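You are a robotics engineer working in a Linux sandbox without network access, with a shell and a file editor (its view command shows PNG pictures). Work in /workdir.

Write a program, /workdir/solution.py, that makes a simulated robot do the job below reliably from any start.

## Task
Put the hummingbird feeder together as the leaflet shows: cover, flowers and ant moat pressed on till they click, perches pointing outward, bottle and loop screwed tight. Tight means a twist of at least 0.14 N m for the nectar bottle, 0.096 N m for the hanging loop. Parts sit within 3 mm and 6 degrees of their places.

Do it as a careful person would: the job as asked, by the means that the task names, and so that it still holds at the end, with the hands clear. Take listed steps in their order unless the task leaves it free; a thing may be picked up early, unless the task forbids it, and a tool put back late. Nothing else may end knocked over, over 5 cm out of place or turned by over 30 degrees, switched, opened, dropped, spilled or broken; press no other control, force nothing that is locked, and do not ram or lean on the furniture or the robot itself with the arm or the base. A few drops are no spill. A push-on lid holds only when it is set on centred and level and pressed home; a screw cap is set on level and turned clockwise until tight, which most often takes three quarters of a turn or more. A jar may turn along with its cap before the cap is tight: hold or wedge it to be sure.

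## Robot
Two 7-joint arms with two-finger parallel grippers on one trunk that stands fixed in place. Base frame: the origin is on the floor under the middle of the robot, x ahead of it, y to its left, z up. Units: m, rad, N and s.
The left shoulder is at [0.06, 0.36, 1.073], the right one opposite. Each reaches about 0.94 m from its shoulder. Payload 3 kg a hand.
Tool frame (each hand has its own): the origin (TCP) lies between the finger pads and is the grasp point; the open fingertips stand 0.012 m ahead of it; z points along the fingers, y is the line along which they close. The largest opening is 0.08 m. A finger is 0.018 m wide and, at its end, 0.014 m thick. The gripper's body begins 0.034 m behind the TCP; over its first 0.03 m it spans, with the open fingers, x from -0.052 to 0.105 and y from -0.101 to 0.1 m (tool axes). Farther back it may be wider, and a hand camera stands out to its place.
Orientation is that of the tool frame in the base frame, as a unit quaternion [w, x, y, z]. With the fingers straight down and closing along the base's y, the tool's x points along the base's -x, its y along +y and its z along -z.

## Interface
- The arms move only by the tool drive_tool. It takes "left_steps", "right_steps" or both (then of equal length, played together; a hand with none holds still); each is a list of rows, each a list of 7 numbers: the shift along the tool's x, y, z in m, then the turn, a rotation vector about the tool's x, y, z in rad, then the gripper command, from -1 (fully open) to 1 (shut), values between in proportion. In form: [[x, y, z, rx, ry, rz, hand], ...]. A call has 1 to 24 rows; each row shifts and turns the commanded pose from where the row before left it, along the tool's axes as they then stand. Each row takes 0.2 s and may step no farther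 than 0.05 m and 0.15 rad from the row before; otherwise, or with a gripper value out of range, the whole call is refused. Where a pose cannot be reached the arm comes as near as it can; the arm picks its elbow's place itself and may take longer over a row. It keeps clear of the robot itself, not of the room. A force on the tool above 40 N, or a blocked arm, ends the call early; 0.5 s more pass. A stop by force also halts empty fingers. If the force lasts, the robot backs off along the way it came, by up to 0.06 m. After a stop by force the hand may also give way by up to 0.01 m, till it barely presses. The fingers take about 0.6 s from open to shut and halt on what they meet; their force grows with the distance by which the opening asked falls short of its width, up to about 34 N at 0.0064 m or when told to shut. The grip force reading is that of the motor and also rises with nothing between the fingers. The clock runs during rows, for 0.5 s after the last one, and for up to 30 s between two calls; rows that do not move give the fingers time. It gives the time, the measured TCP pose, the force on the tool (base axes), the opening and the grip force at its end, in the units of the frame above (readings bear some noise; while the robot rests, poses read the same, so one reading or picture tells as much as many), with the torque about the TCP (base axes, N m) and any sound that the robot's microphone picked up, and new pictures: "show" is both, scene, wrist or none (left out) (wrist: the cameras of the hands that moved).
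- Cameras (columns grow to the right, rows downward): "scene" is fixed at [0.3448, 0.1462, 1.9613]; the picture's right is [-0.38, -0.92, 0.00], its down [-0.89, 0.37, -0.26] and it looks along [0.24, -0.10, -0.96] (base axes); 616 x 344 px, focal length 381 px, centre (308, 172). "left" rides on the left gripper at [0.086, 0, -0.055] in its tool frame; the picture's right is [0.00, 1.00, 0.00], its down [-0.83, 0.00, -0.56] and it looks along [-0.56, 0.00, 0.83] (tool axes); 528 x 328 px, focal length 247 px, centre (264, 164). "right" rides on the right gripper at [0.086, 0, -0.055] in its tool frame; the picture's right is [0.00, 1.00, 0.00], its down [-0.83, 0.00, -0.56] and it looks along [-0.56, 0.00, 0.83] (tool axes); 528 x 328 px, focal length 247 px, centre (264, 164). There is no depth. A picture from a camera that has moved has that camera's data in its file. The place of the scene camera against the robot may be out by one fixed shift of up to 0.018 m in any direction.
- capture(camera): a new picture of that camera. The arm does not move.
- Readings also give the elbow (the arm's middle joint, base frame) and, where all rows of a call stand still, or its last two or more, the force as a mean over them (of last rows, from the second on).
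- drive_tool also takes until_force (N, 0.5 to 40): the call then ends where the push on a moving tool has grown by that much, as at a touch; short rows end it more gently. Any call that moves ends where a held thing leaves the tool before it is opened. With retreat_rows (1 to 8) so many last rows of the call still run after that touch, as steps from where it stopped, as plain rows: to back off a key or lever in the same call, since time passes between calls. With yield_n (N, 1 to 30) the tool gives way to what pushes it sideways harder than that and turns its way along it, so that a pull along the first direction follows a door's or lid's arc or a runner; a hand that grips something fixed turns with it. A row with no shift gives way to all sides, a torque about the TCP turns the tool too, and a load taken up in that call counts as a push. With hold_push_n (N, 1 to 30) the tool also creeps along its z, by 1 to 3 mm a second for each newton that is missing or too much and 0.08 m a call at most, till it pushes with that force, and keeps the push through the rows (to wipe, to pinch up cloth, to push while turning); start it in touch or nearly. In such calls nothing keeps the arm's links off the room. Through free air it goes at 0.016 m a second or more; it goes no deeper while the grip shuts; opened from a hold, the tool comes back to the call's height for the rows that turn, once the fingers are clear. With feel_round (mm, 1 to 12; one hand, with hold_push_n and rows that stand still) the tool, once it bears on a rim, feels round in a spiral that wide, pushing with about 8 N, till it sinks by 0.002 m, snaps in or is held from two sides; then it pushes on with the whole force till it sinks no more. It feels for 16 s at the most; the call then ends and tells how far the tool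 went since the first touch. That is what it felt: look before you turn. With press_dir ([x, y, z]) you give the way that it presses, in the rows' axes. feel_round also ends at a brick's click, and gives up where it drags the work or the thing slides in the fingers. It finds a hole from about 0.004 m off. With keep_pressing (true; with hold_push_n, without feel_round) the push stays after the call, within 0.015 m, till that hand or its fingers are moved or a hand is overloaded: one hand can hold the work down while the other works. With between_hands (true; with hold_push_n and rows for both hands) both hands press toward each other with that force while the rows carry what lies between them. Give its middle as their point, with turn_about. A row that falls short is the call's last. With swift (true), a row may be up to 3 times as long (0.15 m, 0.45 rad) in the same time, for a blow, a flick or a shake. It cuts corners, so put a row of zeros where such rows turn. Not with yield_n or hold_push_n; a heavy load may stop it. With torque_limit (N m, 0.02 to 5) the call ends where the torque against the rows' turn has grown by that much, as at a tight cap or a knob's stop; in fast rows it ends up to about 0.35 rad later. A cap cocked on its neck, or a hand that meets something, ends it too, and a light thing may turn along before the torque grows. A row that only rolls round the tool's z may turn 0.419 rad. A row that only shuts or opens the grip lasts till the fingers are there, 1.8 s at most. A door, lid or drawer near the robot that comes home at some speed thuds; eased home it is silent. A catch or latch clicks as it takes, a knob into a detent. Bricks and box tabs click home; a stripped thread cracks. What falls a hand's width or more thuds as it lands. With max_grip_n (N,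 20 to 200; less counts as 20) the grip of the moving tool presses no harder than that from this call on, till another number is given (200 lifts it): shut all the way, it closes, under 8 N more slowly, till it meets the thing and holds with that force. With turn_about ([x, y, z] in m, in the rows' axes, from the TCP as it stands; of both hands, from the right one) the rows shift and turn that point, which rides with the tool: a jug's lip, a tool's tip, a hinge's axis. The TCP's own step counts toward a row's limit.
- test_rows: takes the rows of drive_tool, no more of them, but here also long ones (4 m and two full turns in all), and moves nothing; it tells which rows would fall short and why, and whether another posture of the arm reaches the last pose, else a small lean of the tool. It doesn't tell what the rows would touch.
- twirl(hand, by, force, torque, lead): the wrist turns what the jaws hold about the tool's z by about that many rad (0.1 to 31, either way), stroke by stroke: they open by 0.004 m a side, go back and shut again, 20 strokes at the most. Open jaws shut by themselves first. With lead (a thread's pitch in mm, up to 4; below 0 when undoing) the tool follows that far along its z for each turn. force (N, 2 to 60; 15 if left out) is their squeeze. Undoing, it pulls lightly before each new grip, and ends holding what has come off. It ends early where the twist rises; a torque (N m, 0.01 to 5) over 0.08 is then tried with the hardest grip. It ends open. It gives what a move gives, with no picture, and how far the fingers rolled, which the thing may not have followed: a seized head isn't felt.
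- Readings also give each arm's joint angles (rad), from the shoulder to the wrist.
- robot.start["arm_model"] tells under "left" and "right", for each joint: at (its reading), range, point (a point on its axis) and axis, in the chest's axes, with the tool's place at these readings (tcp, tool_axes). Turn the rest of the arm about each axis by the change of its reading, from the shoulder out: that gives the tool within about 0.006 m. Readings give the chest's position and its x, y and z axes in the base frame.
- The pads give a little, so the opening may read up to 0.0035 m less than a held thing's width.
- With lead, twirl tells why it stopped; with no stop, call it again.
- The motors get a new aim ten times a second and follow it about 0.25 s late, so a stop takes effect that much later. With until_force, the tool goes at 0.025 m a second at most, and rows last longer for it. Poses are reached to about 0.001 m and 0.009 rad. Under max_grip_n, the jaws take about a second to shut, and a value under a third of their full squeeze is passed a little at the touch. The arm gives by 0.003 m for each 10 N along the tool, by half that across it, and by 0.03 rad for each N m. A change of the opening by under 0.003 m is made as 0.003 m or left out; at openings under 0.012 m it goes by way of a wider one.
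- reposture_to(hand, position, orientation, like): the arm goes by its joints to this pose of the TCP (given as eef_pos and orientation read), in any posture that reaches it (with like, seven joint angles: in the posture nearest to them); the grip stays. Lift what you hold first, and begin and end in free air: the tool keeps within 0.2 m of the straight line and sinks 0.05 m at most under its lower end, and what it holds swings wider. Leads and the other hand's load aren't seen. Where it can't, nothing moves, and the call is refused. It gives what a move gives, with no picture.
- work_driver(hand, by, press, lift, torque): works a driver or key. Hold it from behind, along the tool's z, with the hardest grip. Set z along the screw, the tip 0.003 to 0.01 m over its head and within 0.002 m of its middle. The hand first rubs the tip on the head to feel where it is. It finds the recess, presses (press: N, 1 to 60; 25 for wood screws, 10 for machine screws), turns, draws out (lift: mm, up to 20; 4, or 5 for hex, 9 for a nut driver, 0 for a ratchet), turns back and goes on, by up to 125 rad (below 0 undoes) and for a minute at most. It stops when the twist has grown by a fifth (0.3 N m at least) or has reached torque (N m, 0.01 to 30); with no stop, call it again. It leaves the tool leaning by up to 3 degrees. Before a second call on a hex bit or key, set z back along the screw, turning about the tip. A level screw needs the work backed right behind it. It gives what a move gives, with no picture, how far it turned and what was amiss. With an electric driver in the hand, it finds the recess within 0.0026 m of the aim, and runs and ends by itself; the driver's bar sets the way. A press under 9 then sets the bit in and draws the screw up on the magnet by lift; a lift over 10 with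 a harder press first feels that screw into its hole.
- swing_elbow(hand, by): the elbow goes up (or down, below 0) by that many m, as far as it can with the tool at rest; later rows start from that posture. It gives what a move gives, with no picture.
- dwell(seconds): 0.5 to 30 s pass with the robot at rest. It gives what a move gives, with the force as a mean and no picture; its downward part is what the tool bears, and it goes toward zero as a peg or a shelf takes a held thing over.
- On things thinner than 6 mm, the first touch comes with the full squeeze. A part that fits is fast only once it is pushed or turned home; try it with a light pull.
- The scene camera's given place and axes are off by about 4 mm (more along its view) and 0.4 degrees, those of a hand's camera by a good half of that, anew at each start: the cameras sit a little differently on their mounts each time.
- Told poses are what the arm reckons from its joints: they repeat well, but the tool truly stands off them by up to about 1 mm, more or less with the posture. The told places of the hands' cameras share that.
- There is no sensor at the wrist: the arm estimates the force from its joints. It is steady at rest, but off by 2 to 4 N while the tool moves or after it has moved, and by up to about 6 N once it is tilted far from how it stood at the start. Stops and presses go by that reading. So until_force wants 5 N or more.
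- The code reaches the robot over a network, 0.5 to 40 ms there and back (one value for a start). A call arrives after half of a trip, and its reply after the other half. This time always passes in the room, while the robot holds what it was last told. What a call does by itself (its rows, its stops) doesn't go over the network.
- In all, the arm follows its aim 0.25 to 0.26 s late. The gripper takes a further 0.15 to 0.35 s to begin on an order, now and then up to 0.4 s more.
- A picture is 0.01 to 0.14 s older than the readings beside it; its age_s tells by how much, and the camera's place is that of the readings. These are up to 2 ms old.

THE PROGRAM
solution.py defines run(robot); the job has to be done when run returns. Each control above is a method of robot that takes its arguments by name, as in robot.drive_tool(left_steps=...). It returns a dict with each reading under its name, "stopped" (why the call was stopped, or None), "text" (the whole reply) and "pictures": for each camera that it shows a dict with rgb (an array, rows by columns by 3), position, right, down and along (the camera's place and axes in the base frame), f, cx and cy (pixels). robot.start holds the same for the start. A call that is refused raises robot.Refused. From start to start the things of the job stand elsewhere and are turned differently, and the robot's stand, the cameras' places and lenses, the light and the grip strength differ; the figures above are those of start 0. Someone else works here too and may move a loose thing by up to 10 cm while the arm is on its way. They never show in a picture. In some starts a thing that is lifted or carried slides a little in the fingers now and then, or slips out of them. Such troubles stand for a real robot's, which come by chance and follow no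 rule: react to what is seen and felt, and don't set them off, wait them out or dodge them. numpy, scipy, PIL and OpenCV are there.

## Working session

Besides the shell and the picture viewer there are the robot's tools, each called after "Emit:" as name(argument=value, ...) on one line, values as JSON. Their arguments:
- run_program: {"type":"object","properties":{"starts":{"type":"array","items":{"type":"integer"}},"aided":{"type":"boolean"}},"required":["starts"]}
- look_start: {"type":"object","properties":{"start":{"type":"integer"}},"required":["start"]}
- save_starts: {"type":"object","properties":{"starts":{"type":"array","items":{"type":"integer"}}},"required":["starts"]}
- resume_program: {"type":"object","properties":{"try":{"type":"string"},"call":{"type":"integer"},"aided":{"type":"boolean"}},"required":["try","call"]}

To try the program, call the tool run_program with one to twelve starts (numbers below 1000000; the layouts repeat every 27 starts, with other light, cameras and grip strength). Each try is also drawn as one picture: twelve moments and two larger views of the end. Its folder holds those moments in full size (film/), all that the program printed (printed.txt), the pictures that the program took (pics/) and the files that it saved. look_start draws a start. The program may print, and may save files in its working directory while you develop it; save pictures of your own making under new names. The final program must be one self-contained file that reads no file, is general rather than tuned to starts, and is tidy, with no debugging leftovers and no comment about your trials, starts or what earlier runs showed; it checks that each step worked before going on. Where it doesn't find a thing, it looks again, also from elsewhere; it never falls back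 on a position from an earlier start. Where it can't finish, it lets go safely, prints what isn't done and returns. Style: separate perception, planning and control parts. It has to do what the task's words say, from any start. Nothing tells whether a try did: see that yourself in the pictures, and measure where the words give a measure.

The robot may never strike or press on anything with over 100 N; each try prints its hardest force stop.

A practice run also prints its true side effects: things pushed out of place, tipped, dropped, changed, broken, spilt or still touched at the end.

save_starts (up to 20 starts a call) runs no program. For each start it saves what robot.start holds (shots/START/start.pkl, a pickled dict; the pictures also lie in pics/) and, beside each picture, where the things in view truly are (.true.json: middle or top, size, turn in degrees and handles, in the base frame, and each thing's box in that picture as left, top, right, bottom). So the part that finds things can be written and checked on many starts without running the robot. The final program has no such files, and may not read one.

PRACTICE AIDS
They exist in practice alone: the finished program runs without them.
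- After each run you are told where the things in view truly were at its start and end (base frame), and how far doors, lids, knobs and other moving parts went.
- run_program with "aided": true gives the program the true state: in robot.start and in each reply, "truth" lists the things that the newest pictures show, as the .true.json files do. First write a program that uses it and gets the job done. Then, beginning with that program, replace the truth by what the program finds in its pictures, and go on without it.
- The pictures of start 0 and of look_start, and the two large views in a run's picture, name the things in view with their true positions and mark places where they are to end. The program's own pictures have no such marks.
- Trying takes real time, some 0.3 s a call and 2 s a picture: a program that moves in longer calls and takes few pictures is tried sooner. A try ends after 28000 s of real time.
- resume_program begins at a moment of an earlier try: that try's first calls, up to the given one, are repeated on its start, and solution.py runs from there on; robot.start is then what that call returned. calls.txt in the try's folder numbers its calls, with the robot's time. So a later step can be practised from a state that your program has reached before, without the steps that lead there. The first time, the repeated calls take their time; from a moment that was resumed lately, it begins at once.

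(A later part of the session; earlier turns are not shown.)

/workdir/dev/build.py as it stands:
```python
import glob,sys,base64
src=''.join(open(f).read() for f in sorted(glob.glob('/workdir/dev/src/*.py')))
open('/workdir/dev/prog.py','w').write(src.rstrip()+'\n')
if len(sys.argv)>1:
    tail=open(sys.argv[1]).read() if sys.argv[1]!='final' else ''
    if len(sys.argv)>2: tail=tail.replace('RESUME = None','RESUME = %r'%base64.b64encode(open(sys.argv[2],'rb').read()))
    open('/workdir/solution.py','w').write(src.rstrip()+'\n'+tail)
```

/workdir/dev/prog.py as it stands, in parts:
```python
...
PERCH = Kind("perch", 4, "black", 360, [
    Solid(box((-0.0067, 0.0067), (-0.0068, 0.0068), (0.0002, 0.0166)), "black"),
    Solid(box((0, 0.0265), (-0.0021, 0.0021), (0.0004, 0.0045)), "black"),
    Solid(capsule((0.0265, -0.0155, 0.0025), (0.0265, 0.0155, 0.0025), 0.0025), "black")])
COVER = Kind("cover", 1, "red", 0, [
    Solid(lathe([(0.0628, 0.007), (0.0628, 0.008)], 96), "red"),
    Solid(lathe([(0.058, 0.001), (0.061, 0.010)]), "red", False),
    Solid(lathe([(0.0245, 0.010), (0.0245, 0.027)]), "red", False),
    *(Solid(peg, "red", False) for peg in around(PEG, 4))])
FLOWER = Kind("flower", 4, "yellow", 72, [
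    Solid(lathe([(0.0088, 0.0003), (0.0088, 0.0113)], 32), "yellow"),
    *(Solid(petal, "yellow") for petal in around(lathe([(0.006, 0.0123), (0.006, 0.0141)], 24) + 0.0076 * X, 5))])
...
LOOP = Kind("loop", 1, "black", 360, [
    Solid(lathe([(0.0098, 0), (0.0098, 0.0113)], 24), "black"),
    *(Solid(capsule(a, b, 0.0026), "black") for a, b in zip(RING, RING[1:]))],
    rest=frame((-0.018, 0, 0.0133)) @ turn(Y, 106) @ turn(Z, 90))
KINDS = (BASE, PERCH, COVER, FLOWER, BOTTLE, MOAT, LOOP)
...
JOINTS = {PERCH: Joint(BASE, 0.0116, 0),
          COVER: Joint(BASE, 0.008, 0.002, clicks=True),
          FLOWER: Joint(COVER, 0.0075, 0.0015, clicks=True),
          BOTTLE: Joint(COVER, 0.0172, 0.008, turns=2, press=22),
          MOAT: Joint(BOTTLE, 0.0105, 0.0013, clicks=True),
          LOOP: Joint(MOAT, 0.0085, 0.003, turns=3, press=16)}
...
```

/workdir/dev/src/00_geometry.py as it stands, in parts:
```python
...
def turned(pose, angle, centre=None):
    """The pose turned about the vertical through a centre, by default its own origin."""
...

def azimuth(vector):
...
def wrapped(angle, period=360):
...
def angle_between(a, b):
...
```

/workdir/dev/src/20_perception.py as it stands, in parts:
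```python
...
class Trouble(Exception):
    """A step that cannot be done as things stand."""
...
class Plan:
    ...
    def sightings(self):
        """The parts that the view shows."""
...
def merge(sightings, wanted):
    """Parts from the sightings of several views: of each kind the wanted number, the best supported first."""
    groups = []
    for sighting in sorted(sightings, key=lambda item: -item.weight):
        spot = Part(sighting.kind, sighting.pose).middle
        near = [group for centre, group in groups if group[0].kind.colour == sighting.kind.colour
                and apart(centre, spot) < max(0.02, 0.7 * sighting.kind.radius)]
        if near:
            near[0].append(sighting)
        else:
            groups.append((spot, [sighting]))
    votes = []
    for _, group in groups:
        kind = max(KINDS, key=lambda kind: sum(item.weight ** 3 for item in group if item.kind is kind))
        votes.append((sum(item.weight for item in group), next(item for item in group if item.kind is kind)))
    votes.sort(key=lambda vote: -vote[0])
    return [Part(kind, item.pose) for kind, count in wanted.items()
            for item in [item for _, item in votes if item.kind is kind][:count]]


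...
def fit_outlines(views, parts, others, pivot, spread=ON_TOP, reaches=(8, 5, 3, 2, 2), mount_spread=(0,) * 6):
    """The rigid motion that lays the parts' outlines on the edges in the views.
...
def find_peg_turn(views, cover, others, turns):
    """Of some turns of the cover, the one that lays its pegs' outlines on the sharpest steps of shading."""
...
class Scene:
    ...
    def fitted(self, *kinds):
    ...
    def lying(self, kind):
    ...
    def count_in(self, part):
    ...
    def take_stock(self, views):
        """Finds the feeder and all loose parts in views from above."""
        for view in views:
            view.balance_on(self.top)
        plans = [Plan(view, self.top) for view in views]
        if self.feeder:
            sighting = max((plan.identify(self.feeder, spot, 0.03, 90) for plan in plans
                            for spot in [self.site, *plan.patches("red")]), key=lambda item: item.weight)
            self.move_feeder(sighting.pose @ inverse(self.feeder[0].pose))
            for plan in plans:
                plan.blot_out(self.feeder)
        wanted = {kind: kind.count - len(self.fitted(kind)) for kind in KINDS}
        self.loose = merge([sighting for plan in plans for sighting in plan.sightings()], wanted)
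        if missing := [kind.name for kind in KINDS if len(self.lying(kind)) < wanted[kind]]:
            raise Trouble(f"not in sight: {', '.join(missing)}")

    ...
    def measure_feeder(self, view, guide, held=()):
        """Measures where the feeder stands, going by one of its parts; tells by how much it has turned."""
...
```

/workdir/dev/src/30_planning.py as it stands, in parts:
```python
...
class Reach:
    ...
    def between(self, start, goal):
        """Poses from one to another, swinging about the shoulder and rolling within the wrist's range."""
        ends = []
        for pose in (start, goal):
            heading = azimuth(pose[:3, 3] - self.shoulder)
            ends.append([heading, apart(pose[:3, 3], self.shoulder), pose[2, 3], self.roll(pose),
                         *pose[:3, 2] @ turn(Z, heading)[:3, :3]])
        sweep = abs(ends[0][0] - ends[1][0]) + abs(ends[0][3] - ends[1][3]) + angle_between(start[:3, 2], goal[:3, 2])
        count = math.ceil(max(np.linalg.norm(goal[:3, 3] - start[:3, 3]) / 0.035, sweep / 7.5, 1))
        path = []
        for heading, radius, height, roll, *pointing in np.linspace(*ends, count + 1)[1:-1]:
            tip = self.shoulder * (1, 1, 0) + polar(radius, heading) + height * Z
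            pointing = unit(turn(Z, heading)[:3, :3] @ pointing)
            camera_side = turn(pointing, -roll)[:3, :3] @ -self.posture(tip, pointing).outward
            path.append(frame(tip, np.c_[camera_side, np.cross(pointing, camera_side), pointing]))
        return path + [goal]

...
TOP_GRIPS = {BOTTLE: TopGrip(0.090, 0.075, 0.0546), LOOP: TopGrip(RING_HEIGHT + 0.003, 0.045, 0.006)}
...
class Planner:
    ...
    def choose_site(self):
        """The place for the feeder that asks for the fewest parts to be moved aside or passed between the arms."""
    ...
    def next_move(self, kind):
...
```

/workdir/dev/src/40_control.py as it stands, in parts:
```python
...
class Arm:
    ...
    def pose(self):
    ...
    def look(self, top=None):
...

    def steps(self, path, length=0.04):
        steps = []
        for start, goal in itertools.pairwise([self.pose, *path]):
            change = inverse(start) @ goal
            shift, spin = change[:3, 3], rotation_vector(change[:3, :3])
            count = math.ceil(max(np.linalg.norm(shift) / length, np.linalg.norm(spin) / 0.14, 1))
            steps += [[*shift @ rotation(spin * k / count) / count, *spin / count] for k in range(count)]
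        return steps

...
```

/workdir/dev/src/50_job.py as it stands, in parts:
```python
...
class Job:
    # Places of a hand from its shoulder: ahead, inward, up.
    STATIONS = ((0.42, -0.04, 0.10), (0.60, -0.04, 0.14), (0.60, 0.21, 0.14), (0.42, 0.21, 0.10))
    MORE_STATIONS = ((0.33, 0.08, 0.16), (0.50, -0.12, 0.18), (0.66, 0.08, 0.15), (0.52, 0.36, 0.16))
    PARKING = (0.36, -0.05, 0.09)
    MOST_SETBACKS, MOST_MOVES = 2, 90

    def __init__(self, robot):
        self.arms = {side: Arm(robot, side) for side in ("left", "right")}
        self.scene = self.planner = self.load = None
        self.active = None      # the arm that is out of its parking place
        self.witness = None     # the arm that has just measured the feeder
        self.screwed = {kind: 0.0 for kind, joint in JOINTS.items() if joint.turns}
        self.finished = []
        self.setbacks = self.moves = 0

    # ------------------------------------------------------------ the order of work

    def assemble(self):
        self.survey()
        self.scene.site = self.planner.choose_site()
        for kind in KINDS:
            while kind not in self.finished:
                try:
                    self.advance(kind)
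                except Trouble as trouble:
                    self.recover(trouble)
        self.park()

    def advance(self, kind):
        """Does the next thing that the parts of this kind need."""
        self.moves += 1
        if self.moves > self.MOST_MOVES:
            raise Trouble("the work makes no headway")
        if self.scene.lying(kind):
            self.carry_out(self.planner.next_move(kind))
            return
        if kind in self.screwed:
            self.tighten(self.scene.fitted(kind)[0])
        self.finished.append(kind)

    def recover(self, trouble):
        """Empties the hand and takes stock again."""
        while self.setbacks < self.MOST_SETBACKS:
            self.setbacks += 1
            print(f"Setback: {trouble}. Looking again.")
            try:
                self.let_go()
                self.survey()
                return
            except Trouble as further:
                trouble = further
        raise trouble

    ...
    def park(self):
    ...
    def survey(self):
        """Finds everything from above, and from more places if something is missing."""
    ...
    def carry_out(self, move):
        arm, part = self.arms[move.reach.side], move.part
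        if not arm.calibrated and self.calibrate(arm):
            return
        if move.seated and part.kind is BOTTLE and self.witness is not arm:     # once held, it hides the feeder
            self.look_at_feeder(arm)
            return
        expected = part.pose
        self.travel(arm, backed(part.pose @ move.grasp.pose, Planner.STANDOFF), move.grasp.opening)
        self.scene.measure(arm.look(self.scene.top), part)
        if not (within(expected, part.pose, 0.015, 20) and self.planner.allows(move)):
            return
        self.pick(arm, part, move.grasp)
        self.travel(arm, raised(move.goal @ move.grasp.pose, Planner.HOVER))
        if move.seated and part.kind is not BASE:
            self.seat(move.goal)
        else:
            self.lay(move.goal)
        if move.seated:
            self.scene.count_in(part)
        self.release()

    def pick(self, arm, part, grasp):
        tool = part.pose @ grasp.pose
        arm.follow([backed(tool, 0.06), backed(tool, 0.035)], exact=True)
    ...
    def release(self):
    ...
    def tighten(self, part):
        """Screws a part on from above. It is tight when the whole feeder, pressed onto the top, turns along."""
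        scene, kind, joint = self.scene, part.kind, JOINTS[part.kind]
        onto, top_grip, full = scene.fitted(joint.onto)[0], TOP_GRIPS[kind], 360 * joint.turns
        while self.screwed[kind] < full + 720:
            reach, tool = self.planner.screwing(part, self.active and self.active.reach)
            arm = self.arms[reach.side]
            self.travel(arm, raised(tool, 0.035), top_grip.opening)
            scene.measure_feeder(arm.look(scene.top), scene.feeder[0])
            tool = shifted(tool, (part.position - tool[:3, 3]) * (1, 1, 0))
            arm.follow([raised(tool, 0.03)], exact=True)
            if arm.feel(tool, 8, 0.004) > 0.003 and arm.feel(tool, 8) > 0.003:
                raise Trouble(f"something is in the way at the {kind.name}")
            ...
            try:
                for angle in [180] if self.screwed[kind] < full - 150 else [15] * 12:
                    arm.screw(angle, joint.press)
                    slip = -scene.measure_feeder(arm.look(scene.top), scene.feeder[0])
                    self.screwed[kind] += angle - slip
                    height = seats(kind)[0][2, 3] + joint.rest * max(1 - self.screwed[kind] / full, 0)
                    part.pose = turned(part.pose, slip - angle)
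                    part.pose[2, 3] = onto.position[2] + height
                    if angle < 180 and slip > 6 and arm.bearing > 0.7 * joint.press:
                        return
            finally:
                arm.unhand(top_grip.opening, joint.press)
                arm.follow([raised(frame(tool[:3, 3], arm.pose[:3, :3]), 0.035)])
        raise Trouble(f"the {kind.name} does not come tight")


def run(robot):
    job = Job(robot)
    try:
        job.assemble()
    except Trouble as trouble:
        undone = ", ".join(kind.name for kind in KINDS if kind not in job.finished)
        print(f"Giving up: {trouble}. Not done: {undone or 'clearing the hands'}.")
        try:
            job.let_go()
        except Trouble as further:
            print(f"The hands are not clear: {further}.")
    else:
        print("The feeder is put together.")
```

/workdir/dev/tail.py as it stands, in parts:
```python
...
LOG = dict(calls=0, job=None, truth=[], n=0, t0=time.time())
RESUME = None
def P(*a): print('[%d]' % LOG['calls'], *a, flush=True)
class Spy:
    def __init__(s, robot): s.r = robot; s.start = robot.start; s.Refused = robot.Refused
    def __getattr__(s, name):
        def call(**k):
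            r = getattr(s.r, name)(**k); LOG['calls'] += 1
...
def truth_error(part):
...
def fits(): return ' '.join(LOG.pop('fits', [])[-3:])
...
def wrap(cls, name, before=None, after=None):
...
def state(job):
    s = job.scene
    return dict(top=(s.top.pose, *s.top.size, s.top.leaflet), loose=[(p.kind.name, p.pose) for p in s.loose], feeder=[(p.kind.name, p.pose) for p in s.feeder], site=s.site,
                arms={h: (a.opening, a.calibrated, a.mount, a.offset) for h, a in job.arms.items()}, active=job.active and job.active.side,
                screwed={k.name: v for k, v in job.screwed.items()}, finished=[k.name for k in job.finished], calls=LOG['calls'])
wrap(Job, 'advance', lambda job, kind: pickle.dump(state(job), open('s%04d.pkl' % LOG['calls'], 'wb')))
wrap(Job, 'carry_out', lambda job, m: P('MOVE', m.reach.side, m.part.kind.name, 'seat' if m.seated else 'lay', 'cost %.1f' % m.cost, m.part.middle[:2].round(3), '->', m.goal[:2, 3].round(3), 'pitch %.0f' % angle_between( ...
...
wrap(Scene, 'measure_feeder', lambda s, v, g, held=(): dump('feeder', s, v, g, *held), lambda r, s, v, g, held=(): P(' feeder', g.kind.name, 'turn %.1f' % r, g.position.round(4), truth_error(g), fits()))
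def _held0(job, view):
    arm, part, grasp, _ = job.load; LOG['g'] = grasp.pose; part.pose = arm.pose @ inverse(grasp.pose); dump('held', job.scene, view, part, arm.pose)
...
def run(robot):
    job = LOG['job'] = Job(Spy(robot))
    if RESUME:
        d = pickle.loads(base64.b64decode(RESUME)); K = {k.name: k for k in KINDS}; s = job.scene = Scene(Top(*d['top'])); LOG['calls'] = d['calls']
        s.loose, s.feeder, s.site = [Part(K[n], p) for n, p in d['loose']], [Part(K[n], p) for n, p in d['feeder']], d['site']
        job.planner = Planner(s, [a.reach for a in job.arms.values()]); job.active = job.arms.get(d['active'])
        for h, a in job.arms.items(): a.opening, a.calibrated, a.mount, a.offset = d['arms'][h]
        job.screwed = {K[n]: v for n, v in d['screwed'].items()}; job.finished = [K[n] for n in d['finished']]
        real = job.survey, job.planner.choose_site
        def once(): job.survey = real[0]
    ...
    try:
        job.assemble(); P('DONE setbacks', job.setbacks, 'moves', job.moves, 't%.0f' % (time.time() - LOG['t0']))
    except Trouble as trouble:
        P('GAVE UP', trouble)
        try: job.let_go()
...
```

```bash
cd /workdir/dev; python - <<'E'
p='src/20_perception.py'; s=open(p).read()
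s=s.replace("[item for _, item in votes if item.kind is kind][:count]]","[item for vote, item in votes if item.kind is kind and vote > 1][:count]]")
s=s.replace('''"""Parts from the sightings of several views: of each kind the wanted number, the best supported first."""''','''"""Parts from the sightings of several views: of each kind up to the wanted number, the best supported first."""''')
s=s.replace('''        wanted = {kind: kind.count - len(self.fitted(kind)) for kind in KINDS}
        self.loose = merge([sighting for plan in plans for sighting in plan.sightings()], wanted)
        if missing := [kind.name for kind in KINDS if len(self.lying(kind)) < wanted[kind]]:
''','''        latest = self.feeder[1:][-1:]   # it may have come off again
        wanted = {kind: kind.count - len(set(self.fitted(kind)) - set(latest)) for kind in KINDS}
        self.loose = merge([sighting for plan in plans for sighting in plan.sightings()], wanted)
        if latest and len(self.lying(latest[0].kind)) == wanted[latest[0].kind]:
            self.feeder.pop()
        if missing := [kind.name for kind in KINDS if len(self.lying(kind) + self.fitted(kind)) < kind.count]:
''')
s=s.rstrip()+'''

    def confirm(self, view, part):
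        """Checks that a part stands in the feeder as it should, and measures how it is turned there."""
        self.measure_feeder(view, self.fitted(JOINTS[part.kind].onto)[0] if part.kind in JOINTS else part)
        others = self.others(part)
        fit = fit_outlines([view], [part], others, part.pose, (0.001, 0.001, 0.0005, 0, 0, 0.1), (5, 3, 2, 2))
        if fit.points > 30 and fit.support < 0.3:
            raise Trouble(f"the {part.kind.name} is not seen in its place")
        if part.kind is COVER:
            part.pose = turned(part.pose, find_peg_turn([view], part, others, np.arange(-12, 12, 0.5))[0])
        elif part.kind in (PERCH, FLOWER, LOOP):
            part.pose = turned(part.pose, azimuth(fit.motion[:3, 0]))


'''
open(p,'w').write(s)

p='src/50_job.py'; s=open(p).read()
a=s.index("    def assemble(self):"); b=s.index("    def recover(self")
s=s[:a]+'''    def assemble(self):
        self.survey()
        self.scene.site = self.planner.choose_site()
        for _ in range(self.MOST_STEPS):
            try:
                if not self.advance():
                    return
            except Trouble as trouble:
                self.recover(trouble)
        raise Trouble("the work makes no headway")

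    def undone(self):
        """The kinds of parts that are not yet all in place and tight."""
        return [kind for kind in KINDS if not self.scene or len(self.scene.fitted(kind)) < kind.count
                or kind in TOP_GRIPS and self.scene.fitted(kind)[0] not in self.tight]

    def advance(self):
        """Does the next step of the leaflet; tells whether there was one."""
        for kind in self.undone():
            if self.scene.lying(kind):
                self.carry_out(self.planner.next_move(kind))
            else:
                self.tighten(self.scene.fitted(kind)[0])
            return True
        self.park()
        return False

'''+s[b:]
s=s.replace('''        self.screwed = {kind: 0.0 for kind, joint in JOINTS.items() if joint.turns}
        self.finished = []
        self.setbacks = self.moves = 0
''','''        self.screwed = 0.0      # how far the part that was last put on has been screwed
        self.tight = []
        self.setbacks = 0
''').replace("MOST_SETBACKS, MOST_MOVES = 2, 90","MOST_SETBACKS, MOST_STEPS = 3, 120").replace("self.screwed[kind]","self.screwed")
s=s.replace('''            self.scene.count_in(part)
        self.release()
''','''            self.scene.count_in(part)
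            self.screwed = 0.0
        self.release()
        (self.scene.confirm if move.seated else self.scene.measure)(arm.look(self.scene.top), part)
''')
s=s.replace('''arm.bearing > 0.7 * joint.press:
''','''arm.bearing > 0.7 * joint.press:
                        self.tight.append(part)
''').replace("kind.name for kind in KINDS if kind not in job.finished","kind.name for kind in job.undone()")
open(p,'w').write(s)

p='src/40_control.py'; s=open(p).read()
s=s.replace("length=0.04)","length=0.049)").replace("/ 0.14, 1))","/ 0.148, 1))")
open(p,'w').write(s)
p='src/30_planning.py'; s=open(p).read()
s=s.replace('''        sweep = abs(ends[0][0] - ends[1][0]) + abs(ends[0][3] - ends[1][3]) + angle_between(start[:3, 2], goal[:3, 2])
        count = math.ceil(max(np.linalg.norm(goal[:3, 3] - start[:3, 3]) / 0.035, sweep / 7.5, 1))
''','''        swing, _, _, roll = np.subtract(ends[1], ends[0])[:4]
        sweep = math.hypot(max(abs(swing + roll), abs(roll)), angle_between(start[:3, 2], goal[:3, 2]))
        count = math.ceil(max(np.linalg.norm(goal[:3, 3] - start[:3, 3]) / 0.042, sweep / 7.8, 1))
''')
open(p,'w').write(s)

s=open('tail.py').read()
s=s.replace("screwed={k.name: v for k, v in job.screwed.items()}, finished=[k.name for k in job.finished]","screwed=job.screwed, tight=[p.kind.name for p in job.tight]")
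s=s.replace("lambda job, kind: pickle","lambda job: pickle").replace("job.screwed = {K[n]: v for n, v in d['screwed'].items()}; job.finished = [K[n] for n in d['finished']]","job.screwed = d['screwed']; job.tight = [p for p in s.feeder if p.kind.name in d['tight']]")
s=s.replace("'moves', job.moves, ","")
s=s.replace("def _held0","wrap(Scene, 'confirm', None, lambda r, s, v, p: P(' confirm', truth_error(p), 'rel %.1f' % wrapped(azimuth(p.pose[:3, 0]) - azimuth(s.feeder[0].pose[:3, 0]), 90), fits()))\ndef _held0")
s=s.replace("def P(*a): print('[%d]' % LOG['calls'], *a, flush=True)","""def P(*a):
    line = ' '.join(map(str, ('[%d]' % LOG['calls'], *a)))
    with open('log.txt', 'a') as f: f.write(line + '\\n')
    if a[0].startswith(('DONE', 'GAVE', 'not clear')): print(line)""")
open('tail.py','w').write(s)
E
cat > verdict.py <<'E'
"""usage: verdict.py RUN...  short account of tries from their logs"""
import sys,glob,re
for run in sys.argv[1:]:
    for d in sorted(glob.glob(f'/workdir/runs/{run}*')):
        try: L=open(d+'/log.txt').read().split('\n')
        except OSError: continue
        moves=' '.join('%s%s%s'%(m[1][0].upper(),m[2][:3],'>' if m[3]=='seat' else '~') for l in L if (m:=re.search(r'MOVE (\w+) (\w+) (\w+)',l)))
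        print(d.split('/')[-1],moves,'| held',sum(' held ' in l for l in L))
        last=None
        for l in L:
            if ('!' in l and ' advance' not in l) or 'DONE' in l or 'GAVE' in l or ('text' in l and l.count('snap')==0) or 'elbow' in l:
                key=l.split(']',1)[1][:14]
                if key!=last: print('    ',l[:210])
                last=key
E
python build.py tail.py; OMP_NUM_THREADS=1 Q=1 python t6.py 0
```

```text
0 [ 0.66 -0.07] ['l', 'r'] Rcov~0.0 Rbas>0.0 Lper>0.6 Lper>0.7 Lper>1.6 Lper>1.6 Rcov>0.0 Lflo>0.7 Lflo>1.0 Lflo>1.0 Rflo>1.5 Rbot>1.7 Rmoa>0.6 Rloo>0.4 | 8s 2.5
```

Emit:
run_program(starts=[1,2,3,4], aided=true)

```text
start 1: the program ran to its end; ended at 602 s after 408 calls; force stops 1, the hardest at 42 N; side effects: none; picture: runs/026_start1/film.png
truly, at the start (base frame, m): feeder base middle [0.696, -0.23, 0.898], turned -90.0 degrees; feeder perch middle [0.571, -0.241, 0.893], turned -18.0 degrees; feeder perch middle [0.65, 0.343, 0.893], turned 131.0 degrees; feeder perch middle [0.568, 0.109, 0.893], turned -112.0 degrees; feeder perch middle [0.628, 0.168, 0.893], turned 3.0 degrees; feeder cover middle [0.567, -0.02, 0.898], turned 53.0 degrees; feeder flower middle [0.693, 0.286, 0.892], turned -80.0 degrees; feeder flower middle [0.569, 0.166, 0.892], turned -71.0 degrees; feeder flower middle [0.529, 0.257, 0.892], turned 42.0 degrees; feeder flower middle [0.625, 0.239, 0.892], turned -175.0 degrees; nectar bottle middle [0.838, -0.381, 0.913], turned -109.0 degrees; ant moat middle [0.838, -0.238, 0.902], turned -53.0 degrees; hanging loop middle [0.684, -0.387, 0.893], turned -174.0 degrees; gift tag drawer middle [0.658, -0.293, 0.754], slid to 0.0 (shut 0.0, open 0.28); feeder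 leaflet middle [0.82, 0.16, 1.018], turned -90.0 degrees
truly, at the end (base frame, m): feeder base middle [0.605, -0.071, 0.898], turned -2.0 degrees; feeder perch middle [0.609, 0.013, 0.899], turned 87.0 degrees; feeder perch middle [0.601, -0.155, 0.899], turned -92.0 degrees; feeder perch middle [0.689, -0.075, 0.899], turned -2.0 degrees; feeder perch middle [0.521, -0.068, 0.899], turned -179.0 degrees; feeder cover middle [0.605, -0.071, 0.92], turned 179.0 degrees; feeder flower middle [0.708, 0.123, 0.895], turned -88.0 degrees; feeder flower middle [0.651, -0.072, 0.923], turned 108.0 degrees; feeder flower middle [0.606, -0.025, 0.923], turned 37.0 degrees; feeder flower middle [0.558, -0.07, 0.923], turned -37.0 degrees; nectar bottle middle [0.838, -0.381, 0.913], turned -109.0 degrees; ant moat middle [0.838, -0.238, 0.902], turned -53.0 degrees; hanging loop middle [0.684, -0.387, 0.893], turned -174.0 degrees
truly, parts that move: gift tag drawer slides from 0 (shut) to 280 (open) mm: 0 at the start, 0 to 0 on the way, 0 at the end; ribbon drawer slides from 0 (shut) to 280 (open) mm: 0 at the start, 0 to 0 on the way, 0 at the end; streamer drawer slides from 0 (shut) to 280 (open) mm: 0 at the start, 0 to 0 on the way, 0 at the end; balloon drawer slides from 0 (shut) to 280 (open) mm: 0 at the start, 0 to 0 on the way, 0 at the end
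Setback: something is in the way of the cover. Looking again.
Setback: the feeder is not where it was. Looking again.
Setback: the fingers missed the perch. Looking again.
[405] GAVE UP the left arm was stopped: stopped in row 10 (left hand): the held thing left the tool; the commanded pose is now the measured one

start 2: the program ran to its end; ended at 1002 s after 686 calls; force stops 0; side effects: none; picture: runs/026_start2/film.png
truly, at the start (base frame, m): feeder base middle [0.678, -0.264, 0.898], turned 173.0 degrees; feeder perch middle [0.662, -0.122, 0.893], turned -172.0 degrees; feeder perch middle [0.59, 0.217, 0.893], turned -69.0 degrees; feeder perch middle [0.61, 0.391, 0.893], turned -110.0 degrees; feeder perch middle [0.675, 0.173, 0.893], turned -57.0 degrees; feeder cover middle [0.665, 0.025, 0.898], turned -64.0 degrees; feeder flower middle [0.723, 0.366, 0.892], turned 63.0 degrees; feeder flower middle [0.742, -0.099, 0.892], turned 135.0 degrees; feeder flower middle [0.718, 0.266, 0.892], turned 50.0 degrees; feeder flower middle [0.654, 0.317, 0.892], turned 1.0 degrees; nectar bottle middle [0.842, -0.334, 0.913], turned -104.0 degrees; ant moat middle [0.942, -0.218, 0.902], turned 96.0 degrees; hanging loop middle [0.809, -0.161, 0.893], turned -164.0 degrees; feeder leaflet middle [0.873, 0.199, 1.018], turned -90.0 degrees; ribbon drawer middle [0.708, 0.203, 0.754], slid to 0.0 (shut 0.0, open 0.28); gift tag drawer middle [0.708, -0.243, 0.754], slid to 0.0 (shut 0.0, open 0.28)
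truly, at the end (base frame, m): feeder base middle [0.672, -0.092, 0.898], turned -28.0 degrees; feeder perch middle [0.711, -0.017, 0.899], turned 64.0 degrees; feeder perch middle [0.597, -0.053, 0.899], turned 154.0 degrees; feeder perch middle [0.632, -0.167, 0.899], turned -117.0 degrees; feeder perch middle [0.747, -0.131, 0.899], turned -26.0 degrees; feeder cover middle [0.672, -0.092, 0.92], turned 63.0 degrees; feeder flower middle [0.713, -0.113, 0.923], turned 26.0 degrees; feeder flower middle [0.693, -0.05, 0.923], turned -46.0 degrees; feeder flower middle [0.651, -0.133, 0.923], turned -46.0 degrees; feeder flower middle [0.63, -0.071, 0.923], turned 100.0 degrees; nectar bottle middle [0.672, -0.092, 0.976], turned 119.0 degrees; ant moat middle [0.672, -0.092, 1.042], turned 22.0 degrees; hanging loop middle [0.672, -0.092, 1.071], turned 170.0 degrees
truly, parts that move: ribbon drawer slides from 0 (shut) to 280 (open) mm: 0 at the start, 0 to 0 on the way, 0 at the end; gift tag drawer slides from 0 (shut) to 280 (open) mm: 0 at the start, 0 to 0 on the way, 0 at the end; streamer drawer slides from 0 (shut) to 280 (open) mm: 0 at the start, 0 to 0 on the way, 0 at the end; balloon drawer slides from 0 (shut) to 280 (open) mm: 0 at the start, 0 to 0 on the way, 0 at the end
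Setback: the perch has shifted between the fingers. Looking again.
Setback: the right arm was stopped: stopped in row 6 (right hand): the held thing left the tool; the commanded pose is now the measured one. Looking again.
[686] DONE setbacks 2 t1466

start 3: the program ran to its end; ended at 498 s after 367 calls; force stops 0; side effects: none; picture: runs/026_start3/film.png
truly, at the start (base frame, m): feeder base middle [0.882, -0.287, 0.898], turned 146.0 degrees; feeder perch middle [0.602, -0.306, 0.893], turned -78.0 degrees; feeder perch middle [0.71, 0.06, 0.893], turned 136.0 degrees; feeder perch middle [0.74, 0.185, 0.893], turned 179.0 degrees; feeder perch middle [0.642, 0.198, 0.893], turned 126.0 degrees; feeder cover middle [0.665, -0.143, 0.898], turned 87.0 degrees; feeder flower middle [0.685, -0.007, 0.892], turned -34.0 degrees; feeder flower middle [0.617, -0.016, 0.892], turned 168.0 degrees; feeder flower middle [0.657, 0.122, 0.892], turned 19.0 degrees; feeder flower middle [0.651, 0.263, 0.892], turned -79.0 degrees; nectar bottle middle [0.817, -0.488, 0.913], turned -95.0 degrees; ant moat middle [0.674, -0.356, 0.902], turned -149.0 degrees; hanging loop middle [0.691, -0.505, 0.893], turned 145.0 degrees
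truly, at the end (base frame, m): feeder base middle [0.763, -0.325, 0.898], turned 178.0 degrees; feeder perch middle [0.678, -0.323, 0.899], turned 178.0 degrees; feeder perch middle [0.76, -0.41, 0.899], turned -92.0 degrees; feeder perch middle [0.847, -0.328, 0.899], turned -2.0 degrees; feeder perch middle [0.765, -0.241, 0.899], turned 88.0 degrees; feeder cover middle [0.763, -0.325, 0.92], turned 90.0 degrees; feeder flower middle [0.763, -0.372, 0.923], turned 19.0 degrees; feeder flower middle [0.763, -0.279, 0.923], turned -126.0 degrees; feeder flower middle [0.656, 0.123, 0.892], turned 13.0 degrees; feeder flower middle [0.651, 0.263, 0.892], turned -79.0 degrees; nectar bottle middle [0.817, -0.488, 0.913], turned -95.0 degrees; ant moat middle [0.623, -0.46, 0.902], turned -91.0 degrees; hanging loop middle [0.691, -0.505, 0.893], turned 145.0 degrees
truly, parts that move: ribbon drawer slides from 0 (shut) to 280 (open) mm: 0 at the start, 0 to 0 on the way, 0 at the end; gift tag drawer slides from 0 (shut) to 280 (open) mm: 0 at the start, 0 to 0 on the way, 0 at the end; balloon drawer slides from 0 (shut) to 280 (open) mm: 0 at the start, 0 to 0 on the way, 0 at the end; streamer drawer slides from 0 (shut) to 280 (open) mm: 0 at the start, 0 to 0 on the way, 0 at the end
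Setback: the flower does not go on. Looking again.
Setback: there is no clear way for the arm. Looking again.
Setback: there is no clear way for the arm. Looking again.
[365] GAVE UP there is no clear way for the arm

start 4: the program ran to its end; ended at 780 s after 573 calls; force stops 0; side effects: none; picture: runs/026_start4/film.png
truly, at the start (base frame, m): feeder base middle [0.947, -0.182, 0.898], turned -153.0 degrees; feeder perch middle [0.762, 0.234, 0.893], turned -46.0 degrees; feeder perch middle [0.766, 0.423, 0.893], turned 102.0 degrees; feeder perch middle [0.748, 0.356, 0.893], turned -11.0 degrees; feeder perch middle [0.659, 0.435, 0.893], turned -70.0 degrees; feeder cover middle [0.715, 0.07, 0.898], turned -64.0 degrees; feeder flower middle [0.645, 0.195, 0.892], turned 130.0 degrees; feeder flower middle [0.702, 0.187, 0.892], turned -121.0 degrees; feeder flower middle [0.671, 0.275, 0.892], turned 170.0 degrees; feeder flower middle [0.657, 0.321, 0.892], turned 88.0 degrees; nectar bottle middle [0.837, -0.369, 0.913], turned 170.0 degrees; ant moat middle [0.707, -0.133, 0.902], turned -5.0 degrees; hanging loop middle [0.798, -0.116, 0.893], turned -90.0 degrees; feeder leaflet middle [0.92, 0.26, 1.018], turned -90.0 degrees
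truly, at the end (base frame, m): feeder base middle [0.704, 0.017, 0.898], turned -178.0 degrees; feeder perch middle [0.789, 0.019, 0.899], turned 2.0 degrees; feeder perch middle [0.702, 0.101, 0.899], turned 92.0 degrees; feeder perch middle [0.707, -0.068, 0.899], turned -90.0 degrees; feeder perch middle [0.62, 0.014, 0.899], turned -178.0 degrees; feeder cover middle [0.704, 0.017, 0.92], turned -87.0 degrees; feeder flower middle [0.707, -0.03, 0.923], turned -123.0 degrees; feeder flower middle [0.702, 0.063, 0.923], turned -51.0 degrees; feeder flower middle [0.658, 0.014, 0.923], turned 90.0 degrees; feeder flower middle [0.751, 0.019, 0.923], turned 43.0 degrees; nectar bottle middle [0.743, -0.335, 0.913], turned -147.0 degrees; ant moat middle [0.707, -0.133, 0.902], turned -5.0 degrees; hanging loop middle [0.798, -0.116, 0.893], turned -90.0 degrees
truly, parts that move: ribbon drawer slides from 0 (shut) to 280 (open) mm: 0 at the start, 0 to 0 on the way, 0 at the end; gift tag drawer slides from 0 (shut) to 280 (open) mm: 0 at the start, 0 to 0 on the way, 0 at the end; streamer drawer slides from 0 (shut) to 280 (open) mm: 0 at the start, 0 to 0 on the way, 0 at the end; balloon drawer slides from 0 (shut) to 280 (open) mm: 0 at the start, 0 to 0 on the way, 0 at the end
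Setback: the perch has shifted between the fingers. Looking again.
Setback: the bottle is not where it was. Looking again.
Setback: the bottle does not go on. Looking again.
[567] GAVE UP the bottle does not go on
```

```bash
cd /workdir; python dev/verdict.py 026
```

```text
026_start1 Rcov~ Rcov~ Rcov~ Rcov~ Rbas> Lper> Rper> Lper> Lper> Lper> Lper> Lper~ Lper> Rcov> Lflo> Lflo> Lflo> Lflo> Lflo> | held 13
     [50]   ! carry_out something is in the way of the cover 
     [128]   ! measure_feeder the feeder is not where it was 0.29/364
     [128]   ! calibrate the feeder is not where it was 
     [128]   ! carry_out the feeder is not where it was 
     [171]    elbow off right [-0.03 -0.12  0.02]
     [195]   ! carry_out the fingers missed the perch 
     [310]    elbow off right [-0.06  0.1   0.03]
     [318]    text ['stops so far: 1, the hardest at 42 N']
     [318]    elbow off right [-0.06  0.11  0.03]
     [319]    text ['stops so far: 1, the hardest at 42 N']
     [321]    elbow off right [-0.05 -0.14  0.03]
     [322]    text ['stops so far: 1, the hardest at 42 N']
     [405]   ! carry_out the left arm was stopped: stopped in row 10 (left hand): the held thing left the tool; the commanded pose is now the measured one 
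     [405] GAVE UP the left arm was stopped: stopped in row 10 (left hand): the held thing left the tool; the commanded pose is now the measured one
     [406]    text ['stops so far: 1, the hardest at 42 N']
026_start2 Rper~ Rper~ Rflo~ Lper~ Lper~ Lcov~ Rbas> Rper> Lper> Lper> Lper> Lper> Lcov> Rflo> Lflo> Lflo> Lflo> Rbot~ Rbot> Rbot> Rmoa~ Rmoa> Rloo~ Rloo> | held 17
     [188]   ! check_load the perch has shifted between the fingers 0.00/37 0.00/37
     [188]   ! carry_out the perch has shifted between the fingers 
     [212]    elbow off right [0.   0.12 0.02]
     [398]    text ['stopped in row 6 (right hand): the held thing left the tool; the commanded pose is now the measured one']
     [398]   ! carry_out the right arm was stopped: stopped in row 6 (right hand): the held thing left the tool; the commanded pose is now the measured one 
     [686] DONE setbacks 2 t1466
026_start3 Rmoa~ Rmoa~ Rbas> Rper> Rper> Lper~ Rper> Lper~ Rper> Rcov> Rflo> Rflo> Rflo> | held 17
     [349]   ! carry_out the flower does not go on 
     [365] GAVE UP there is no clear way for the arm
026_start4 Rcov~ Rcov~ Rbas> Lper> Lper> Lper> Lper> Lper> Lper~ Lper> Rcov> Lflo> Lflo> Lflo> Lflo> Rbot~ Rbot> Rbot> Rbot> Rbot> | held 29
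     [113]   ! check_load the perch has shifted between the fingers 0.39/41 0.43/44
     [113]   ! carry_out the perch has shifted between the fingers 
     [346]   ! measure the bottle is not where it was 0.44/405
     [346]   ! carry_out the bottle is not where it was 
     [349]    elbow off right [-0.01  0.17  0.04]
     [455]   ! carry_out the bottle does not go on 
     [461]    elbow off right [-0.02  0.21  0.06]
     [567]   ! carry_out the bottle does not go on 
     [567] GAVE UP the bottle does not go on
     [569]    elbow off right [ 0.01 -0.12  0.03]
```

```bash
cd /workdir/runs; show(){ awk -v a=$2 -v b=$3 -F'[][]' '$2>=a && $2<=b' $1/log.txt | cut -c1-150; echo; }; show 026_start1 17 75; show 026_start1 105 130; show 026_start1 186 196;  show 026_start1 306 330; show 026_start1 396 406; show 026_start2 175 190; show 026_start2 385 440
```

```text
[17]  stock top 0.886 bas[ 0.7  -0.23] per[0.62 0.17] per[0.65 0.34] per[ 0.57 -0.24] per[0.57 0.12] cov[ 0.57 -0.02] flo[0.63 0.24] flo[0.69 0.29] fl
[17] MOVE right cover lay cost 0.0 [ 0.566 -0.016] -> [ 0.587 -0.353] pitch 0 t49
[33]  measure err [-0.   0.3  2. ] yaw 0.2 tilt 0/0 1.00/254
[33]  calib right True [-0.   0.9 -0.7] [ 6.6 -1.2 -2.4] top 0.8845 0.86/1834
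[33] MOVE right cover lay cost 0.0 [ 0.567 -0.02 ] -> [ 0.587 -0.353] pitch 0 t84
[36]  measure err [0.5 0.3 2. ] yaw 0.4 tilt 0/0 0.99/300
[50]   ! carry_out something is in the way of the cover 
[50]   ! advance something is in the way of the cover 
[73]  stock top 0.886 bas[ 0.69 -0.23] per[0.63 0.17] per[0.65 0.34] per[ 0.57 -0.24] per[0.57 0.12] cov[ 0.57 -0.02] flo[0.63 0.24] flo[0.69 0.29] fl
[73] MOVE right cover lay cost 0.0 [ 0.566 -0.015] -> [ 0.587 -0.353] pitch 0 t160
[75]  measure err [-0.6  0.4  2. ] yaw 0.4 tilt 0/0 1.00/300
[75] MOVE right cover lay cost 0.0 [ 0.567 -0.019] -> [ 0.587 -0.353] pitch 0 t168

[111]  feeder base turn -3.6 [ 0.6007 -0.0684  0.886 ] err [-1.3  0.6  0.9] yaw 0.1 tilt 0/0 0.89/343
[111]  confirm err [-1.3  0.6  0.9] yaw 0.1 tilt 0/0 rel 0.0 0.89/342
[111] MOVE left perch seat cost 0.6 [0.626 0.174] -> [0.606 0.005] pitch 0 t239
[128]   ! measure_feeder the feeder is not where it was 0.29/364
[128]   ! calibrate the feeder is not where it was 
[128]   ! carry_out the feeder is not where it was 
[128]   ! advance the feeder is not where it was 

[186]  feeder base turn -0.4 [ 0.5985 -0.0677  0.886 ] err [-3.5  2.3  0.9] yaw -0.4 tilt 0/0 0.62/348
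[186]  calib left True [-3.2  1.3 -3. ] [ 3.7 -0.   0.2] top 0.8860 0.89/2209
[186] MOVE left perch seat cost 0.6 [0.626 0.172] -> [ 0.525 -0.062] pitch 0 t388
[189]  measure err [-0.9 -0.1  1.3] yaw -0.0 tilt 0/0 0.97/141
[195]   ! carry_out the fingers missed the perch 
[195]   ! advance the fingers missed the perch 

[309]  held [ 0.1  0.2 -0.4] [ 0.1  0.1 -0. ] w 0.0489 err [-0.2  0.7  2.1] yaw -0.2 tilt 1/0 1.00/111
[309]  feeder base turn -0.3 [ 0.6019 -0.0698  0.886 ] err [-0.1  0.2  0.9] yaw -0.3 tilt 0/0 0.96/94
[310]    elbow off right [-0.06  0.1   0.03]
[311]    elbow off right [-0.06  0.1   0.03]
[312]    elbow off right [-0.06  0.1   0.03]
[313]    elbow off right [-0.06  0.1   0.03]
[314]    elbow off right [-0.06  0.11  0.03]
[314]   press 6 -1.3 False
[315]    elbow off right [-0.06  0.11  0.03]
[315]   press 14 0.8 False
[316]    elbow off right [-0.06  0.11  0.03]
[316]   press 22 0.4 False
[317]    text ['heard: snap', 'stops so far: 1, the hardest at 42 N', 'stopped in row 8 (right hand): the force on the tool passed its limit at 42 N (
[317]    elbow off right [-0.06  0.11  0.03]
[317]   press 30 -0.7 True
[318]    text ['stops so far: 1, the hardest at 42 N']
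[318]    elbow off right [-0.06  0.11  0.03]
[319]    text ['stops so far: 1, the hardest at 42 N']
[320]  feeder base turn 0.2 [ 0.6029 -0.0699  0.886 ] err [-0.1 -0.9  0.9] yaw -0.1 tilt 0/0 0.84/203
[320]  confirm err [-0.1 -0.9  2. ] yaw 0.2 tilt 0/0 rel 1.3 1.00/95
[320] MOVE left flower seat cost 0.8 [0.624 0.239] -> [ 0.557 -0.068] pitch 0 t679
[321]    text ['stops so far: 1, the hardest at 42 N']
[321]    elbow off right [-0.05 -0.14  0.03]
[322]    text ['stops so far: 1, the hardest at 42 N']
[323]  measure err [0.2 0.6 1.2] yaw -0.1 tilt 0/0 0.95/86
[324]    text ['stops so far: 1, the hardest at 42 N']
[325]    text ['stops so far: 1, the hardest at 42 N']
[326]    text ['stops so far: 1, the hardest at 42 N']
[327]    text ['stops so far: 1, the hardest at 42 N']
[328]    text ['stops so far: 1, the hardest at 42 N']
[329]    text ['stops so far: 1, the hardest at 42 N']
[330]    text ['stops so far: 1, the hardest at 42 N']

[396]    text ['stops so far: 1, the hardest at 42 N']
[397]  measure err [-0.6 -0.5  1.2] yaw 0.2 tilt 0/0 0.97/87
[398]    text ['stops so far: 1, the hardest at 42 N']
[399]    text ['stops so far: 1, the hardest at 42 N']
[400]    text ['stops so far: 1, the hardest at 42 N']
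[401]    text ['stops so far: 1, the hardest at 42 N']
[402]    text ['stops so far: 1, the hardest at 42 N']
[403]    text ['stops so far: 1, the hardest at 42 N']
[404]    text ['stops so far: 1, the hardest at 42 N']
[405]    text ['stops so far: 1, the hardest at 42 N', 'stopped in row 10 (left hand): the held thing left the tool; the commanded pose is now the mea
[405]   ! carry_out the left arm was stopped: stopped in row 10 (left hand): the held thing left the tool; the commanded pose is now the measured one 
[405]   ! advance the left arm was stopped: stopped in row 10 (left hand): the held thing left the tool; the commanded pose is now the measured one 
[405] GAVE UP the left arm was stopped: stopped in row 10 (left hand): the held thing left the tool; the commanded pose is now the measured one
[406]    text ['stops so far: 1, the hardest at 42 N']

[177]   press 6 15.0 False
[178]   press 9 15.0 False
[180]  held [-0.5  0.  -1. ] [ 0.2 -3.7 -0.8] w 0.0136 err [-4.   0.7  3.5] yaw 1.7 tilt 4/1 0.00/36 0.51/37
[180]  feeder base turn 0.1 [ 0.6529 -0.0945  0.884 ] err [-1.1 -0.5 -1.1] yaw -0.0 tilt 0/0 0.76/196
[185]   press 6 16.0 False
[186]   press 9 16.0 False
[188]   ! check_load the perch has shifted between the fingers 0.00/37 0.00/37
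[188]   ! carry_out the perch has shifted between the fingers 
[188]   ! advance the perch has shifted between the fingers 

[387]  feeder cover turn -0.2 [ 0.6531 -0.0956  0.906 ] err [-0.9 -1.6  0. ] yaw -0.4 tilt 0/0 0.58/507
[387]  confirm err [-0.2 -1.1 -0.3] yaw -2.0 tilt 0/0 rel -36.6 0.84/85
[387] MOVE right bottle lay cost 0.5 [ 0.841 -0.341] -> [ 0.784 -0.387] pitch 10 t775
[390]  measure err [ 0.3 -0.3 -1.3] yaw -0.7 tilt 90/90 0.48/395
[398]    text ['stopped in row 6 (right hand): the held thing left the tool; the commanded pose is now the measured one']
[398]   ! carry_out the right arm was stopped: stopped in row 6 (right hand): the held thing left the tool; the commanded pose is now the measured one
[398]   ! advance the right arm was stopped: stopped in row 6 (right hand): the held thing left the tool; the commanded pose is now the measured one 
[421]  stock top 0.884 bot[ 0.77 -0.34] moa[ 0.94 -0.22] loo[ 0.81 -0.17] 
[421] MOVE right bottle seat cost 0.1 [ 0.773 -0.342] -> [ 0.653 -0.095] pitch 20 t828
[423]  feeder cover turn 0.1 [ 0.6539 -0.0947  0.906 ] err [-0.1 -0.7  0. ] yaw -0.3 tilt 0/0 0.77/540
[423] MOVE right bottle seat cost 0.1 [ 0.773 -0.342] -> [ 0.654 -0.095] pitch 20 t838
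[425]  measure err [ 0.7 -0.5 -1.3] yaw -89.6 tilt 90/90 0.74/341
[435]  held [ 1.4 -0.2  0.1] [-0.  -0.5 -0. ] w 0.0548 err [-0.5  0.5 -1.2] yaw -10.3 tilt 0/0 0.88/191
[435]  feeder cover turn -0.0 [ 0.6539 -0.0947  0.906 ] err [-0.1 -0.7  0. ] yaw -0.3 tilt 0/0 0.00/0
[440]   press 6 -0.6 False
```

```bash
cd /workdir/runs; show(){ awk -v a=$2 -v b=$3 -F'[][]' '$2>=a && $2<=b' $1/log.txt | cut -c1-130; echo; }; show 026_start3 222 290;  show 026_start3 340 370; show 026_start4 100 114; show 026_start4 330 400
```

```text
[228]  held [-1.1 -0.2 -0.1] [ 0.   0.1 -0. ] w 0.0255 err [ 0.1  1.  -0.8] yaw 0.1 tilt 0/0 0.99/98
[228]  feeder cover turn 0.1 [ 0.7596 -0.3266  0.906 ] err [-0.4 -0.6  0. ] yaw 0.3 tilt 0/0 0.87/182
[233]   press 6 4.2 False
[234]   press 9 -1.2 False
[235]    text ['heard: snap']
[235]   press 14 -0.6 True
[239]  feeder cover turn -0.4 [ 0.7591 -0.3279  0.906 ] err [ 0.1 -0.9  0. ] yaw -0.1 tilt 0/0 0.78/264
[239]  confirm err [ 0.4 -1.2 -0.3] yaw 1.1 tilt 0/0 rel -14.8 0.76/100
[239] MOVE right flower seat cost 0.7 [ 0.685 -0.008] -> [ 0.759 -0.374] pitch 0 t559
[241]  measure err [ 1.  -0.3 -0.8] yaw -0.2 tilt 0/0 0.97/87
[250]  held [ 1.  -0.3 -0.1] [ 0.  0. -0.] w 0.0244 err [-0.  -1.3 -0.9] yaw -1.5 tilt 0/0 0.89/75
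[250]  feeder cover turn -0.9 [ 0.7594 -0.328   0.906 ] err [ 0.4 -1.   0. ] yaw -1.0 tilt 0/0 0.72/112
[255]   press 6 4.7 False
[256]   press 9 -0.8 False
[257]    text ['heard: snap']
[257]   press 14 -0.3 True
[261]  feeder cover turn 1.1 [ 0.76   -0.3273  0.906 ] err [ 0.  -1.3  0. ] yaw 0.1 tilt 0/0 0.65/229
[261]  confirm err [ 0.3 -0.6 -0.3] yaw 0.3 tilt 0/0 rel -13.8 0.93/76
[261] MOVE right flower seat cost 1.2 [0.658 0.121] -> [ 0.714 -0.327] pitch 10 t608
[263]  measure err [ 1.  -1.6 -0.8] yaw -0.1 tilt 0/0 0.93/88
[272]  held [ 1.9 -0.4  0.1] [0.  0.1 0. ] w 0.0241 err [-0.3 -1.2 -0.7] yaw 7.2 tilt 0/0 0.62/88
[272]  feeder cover turn 0.2 [ 0.7597 -0.3276  0.906 ] err [-0.3 -1.6  0. ] yaw 0.3 tilt 0/0 0.75/202
[277]   press 6 5.4 False
[278]   press 9 5.1 False
[280]  held [ 0.   0.3 -0.4] [-0.1  0.   0. ] w 0.0241 err [-0.3 -0.9 -0.5] yaw 6.0 tilt 0/1 0.55/91
[280]  feeder cover turn 0.1 [ 0.7599 -0.3269  0.906 ] err [-0.1 -0.9  0. ] yaw 0.4 tilt 0/0 0.75/175
[283]   press 6 5.6 False
[284]   press 9 5.4 False
[286]  held [ 0.5  0.  -0.3] [-0.   0.1  0. ] w 0.0241 err [-0.3 -1.2 -0.2] yaw 6.5 tilt 0/1 0.66/87
[286]  feeder cover turn -0.0 [ 0.7601 -0.3273  0.906 ] err [ 0.1 -1.3  0. ] yaw 0.3 tilt 0/0 0.75/191

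[340]   press 9 7.9 False
[342]  held [-0.  0.  0.] [-0.   0.1  0. ] w 0.0241 err [-1.8 -1.3  1. ] yaw 5.1 tilt 0/2 0.78/87
[342]  feeder cover turn -0.4 [ 0.7626 -0.3267  0.906 ] err [-0.4 -1.7  0. ] yaw -0.1 tilt 0/0 0.76/198
[347]   press 6 7.5 False
[348]   press 9 7.5 False
[349]   ! carry_out the flower does not go on 
[349]   ! advance the flower does not go on 
[365] GAVE UP there is no clear way for the arm

[102]  feeder base turn 0.3 [0.7    0.0157 0.888 ] err [-0.  -0.3  2.9] yaw 0.4 tilt 0/0 0.78/186
[102]  confirm err [0.1 0.2 3.3] yaw 0.0 tilt 0/0 rel -0.4 0.42/128
[102] MOVE left perch seat cost 0.6 [0.744 0.357] -> [ 0.701 -0.058] pitch 0 t226
[104]  measure err [ 1.4 -0.1  3.3] yaw 0.6 tilt 0/0 0.99/145
[113]   ! check_load the perch has shifted between the fingers 0.39/41 0.43/44
[113]   ! carry_out the perch has shifted between the fingers 
[113]   ! advance the perch has shifted between the fingers 

[346]   ! measure the bottle is not where it was 0.44/405
[346]   ! carry_out the bottle is not where it was 
[346]   ! advance the bottle is not where it was 
[349]    elbow off right [-0.01  0.17  0.04]
[359]    elbow off right [-0.01  0.14  0.03]
[366]  stock top 0.888 bot[ 0.75 -0.34] moa[ 0.71 -0.13] loo[ 0.8  -0.12] 
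[366] MOVE right bottle seat cost 0.0 [ 0.745 -0.339] -> [0.704 0.013] pitch 20 t744
[368]  feeder cover turn -0.5 [0.7036 0.0159 0.91  ] err [0.6 0.9 4. ] yaw 0.2 tilt 0/0 0.77/592
[368] MOVE right bottle seat cost 0.0 [ 0.745 -0.339] -> [0.704 0.016] pitch 20 t753
[369]    elbow off right [ 0.02 -0.14  0.04]
[370]  measure err [ 2.2 -1.7  2.7] yaw 89.8 tilt 90/90 0.71/352
[371]    elbow off right [ 0.02 -0.15  0.05]
[372]    elbow off right [ 0.02 -0.15  0.05]
[373]    elbow off right [ 0.02 -0.15  0.05]
[374]    elbow off right [ 0.02 -0.15  0.05]
[375]    elbow off right [ 0.02 -0.15  0.05]
[376]    elbow off right [ 0.02 -0.15  0.05]
[377]    elbow off right [ 0.02 -0.15  0.05]
[379]  held [ 0.7 -0.1 -0.5] [-0.  -1.1 -0. ] w 0.0551 err [-0.1  0.2  3.2] yaw 12.3 tilt 1/1 0.66/205
[379]  feeder cover turn -0.0 [0.7036 0.0159 0.91  ] err [0.6 0.9 4. ] yaw 0.2 tilt 0/0 0.00/0
[384]   press 6 7.6 False
[385]   press 9 7.6 False
[387]  held [ 0.3 -0.1 -0.4] [-0.  -0.9 -0. ] w 0.0551 err [-0.3  0.2  3.7] yaw 12.3 tilt 1/1 0.80/202
[387]  feeder cover turn -0.0 [0.7036 0.0159 0.91  ] err [0.6 0.9 4. ] yaw 0.2 tilt 0/0 0.00/0
[392]   press 6 8.1 False
[393]   press 9 8.0 False
[395]  held [ 0.   0.1 -0.3] [ 0.  -0.4  0. ] w 0.0551 err [-0.3 -0.8  3.6] yaw 12.2 tilt 1/2 0.87/209
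[395]  feeder cover turn -0.0 [0.7036 0.0159 0.91  ] err [0.6 0.9 4. ] yaw 0.2 tilt 0/0 0.00/0
[400]   press 6 8.3 False
```

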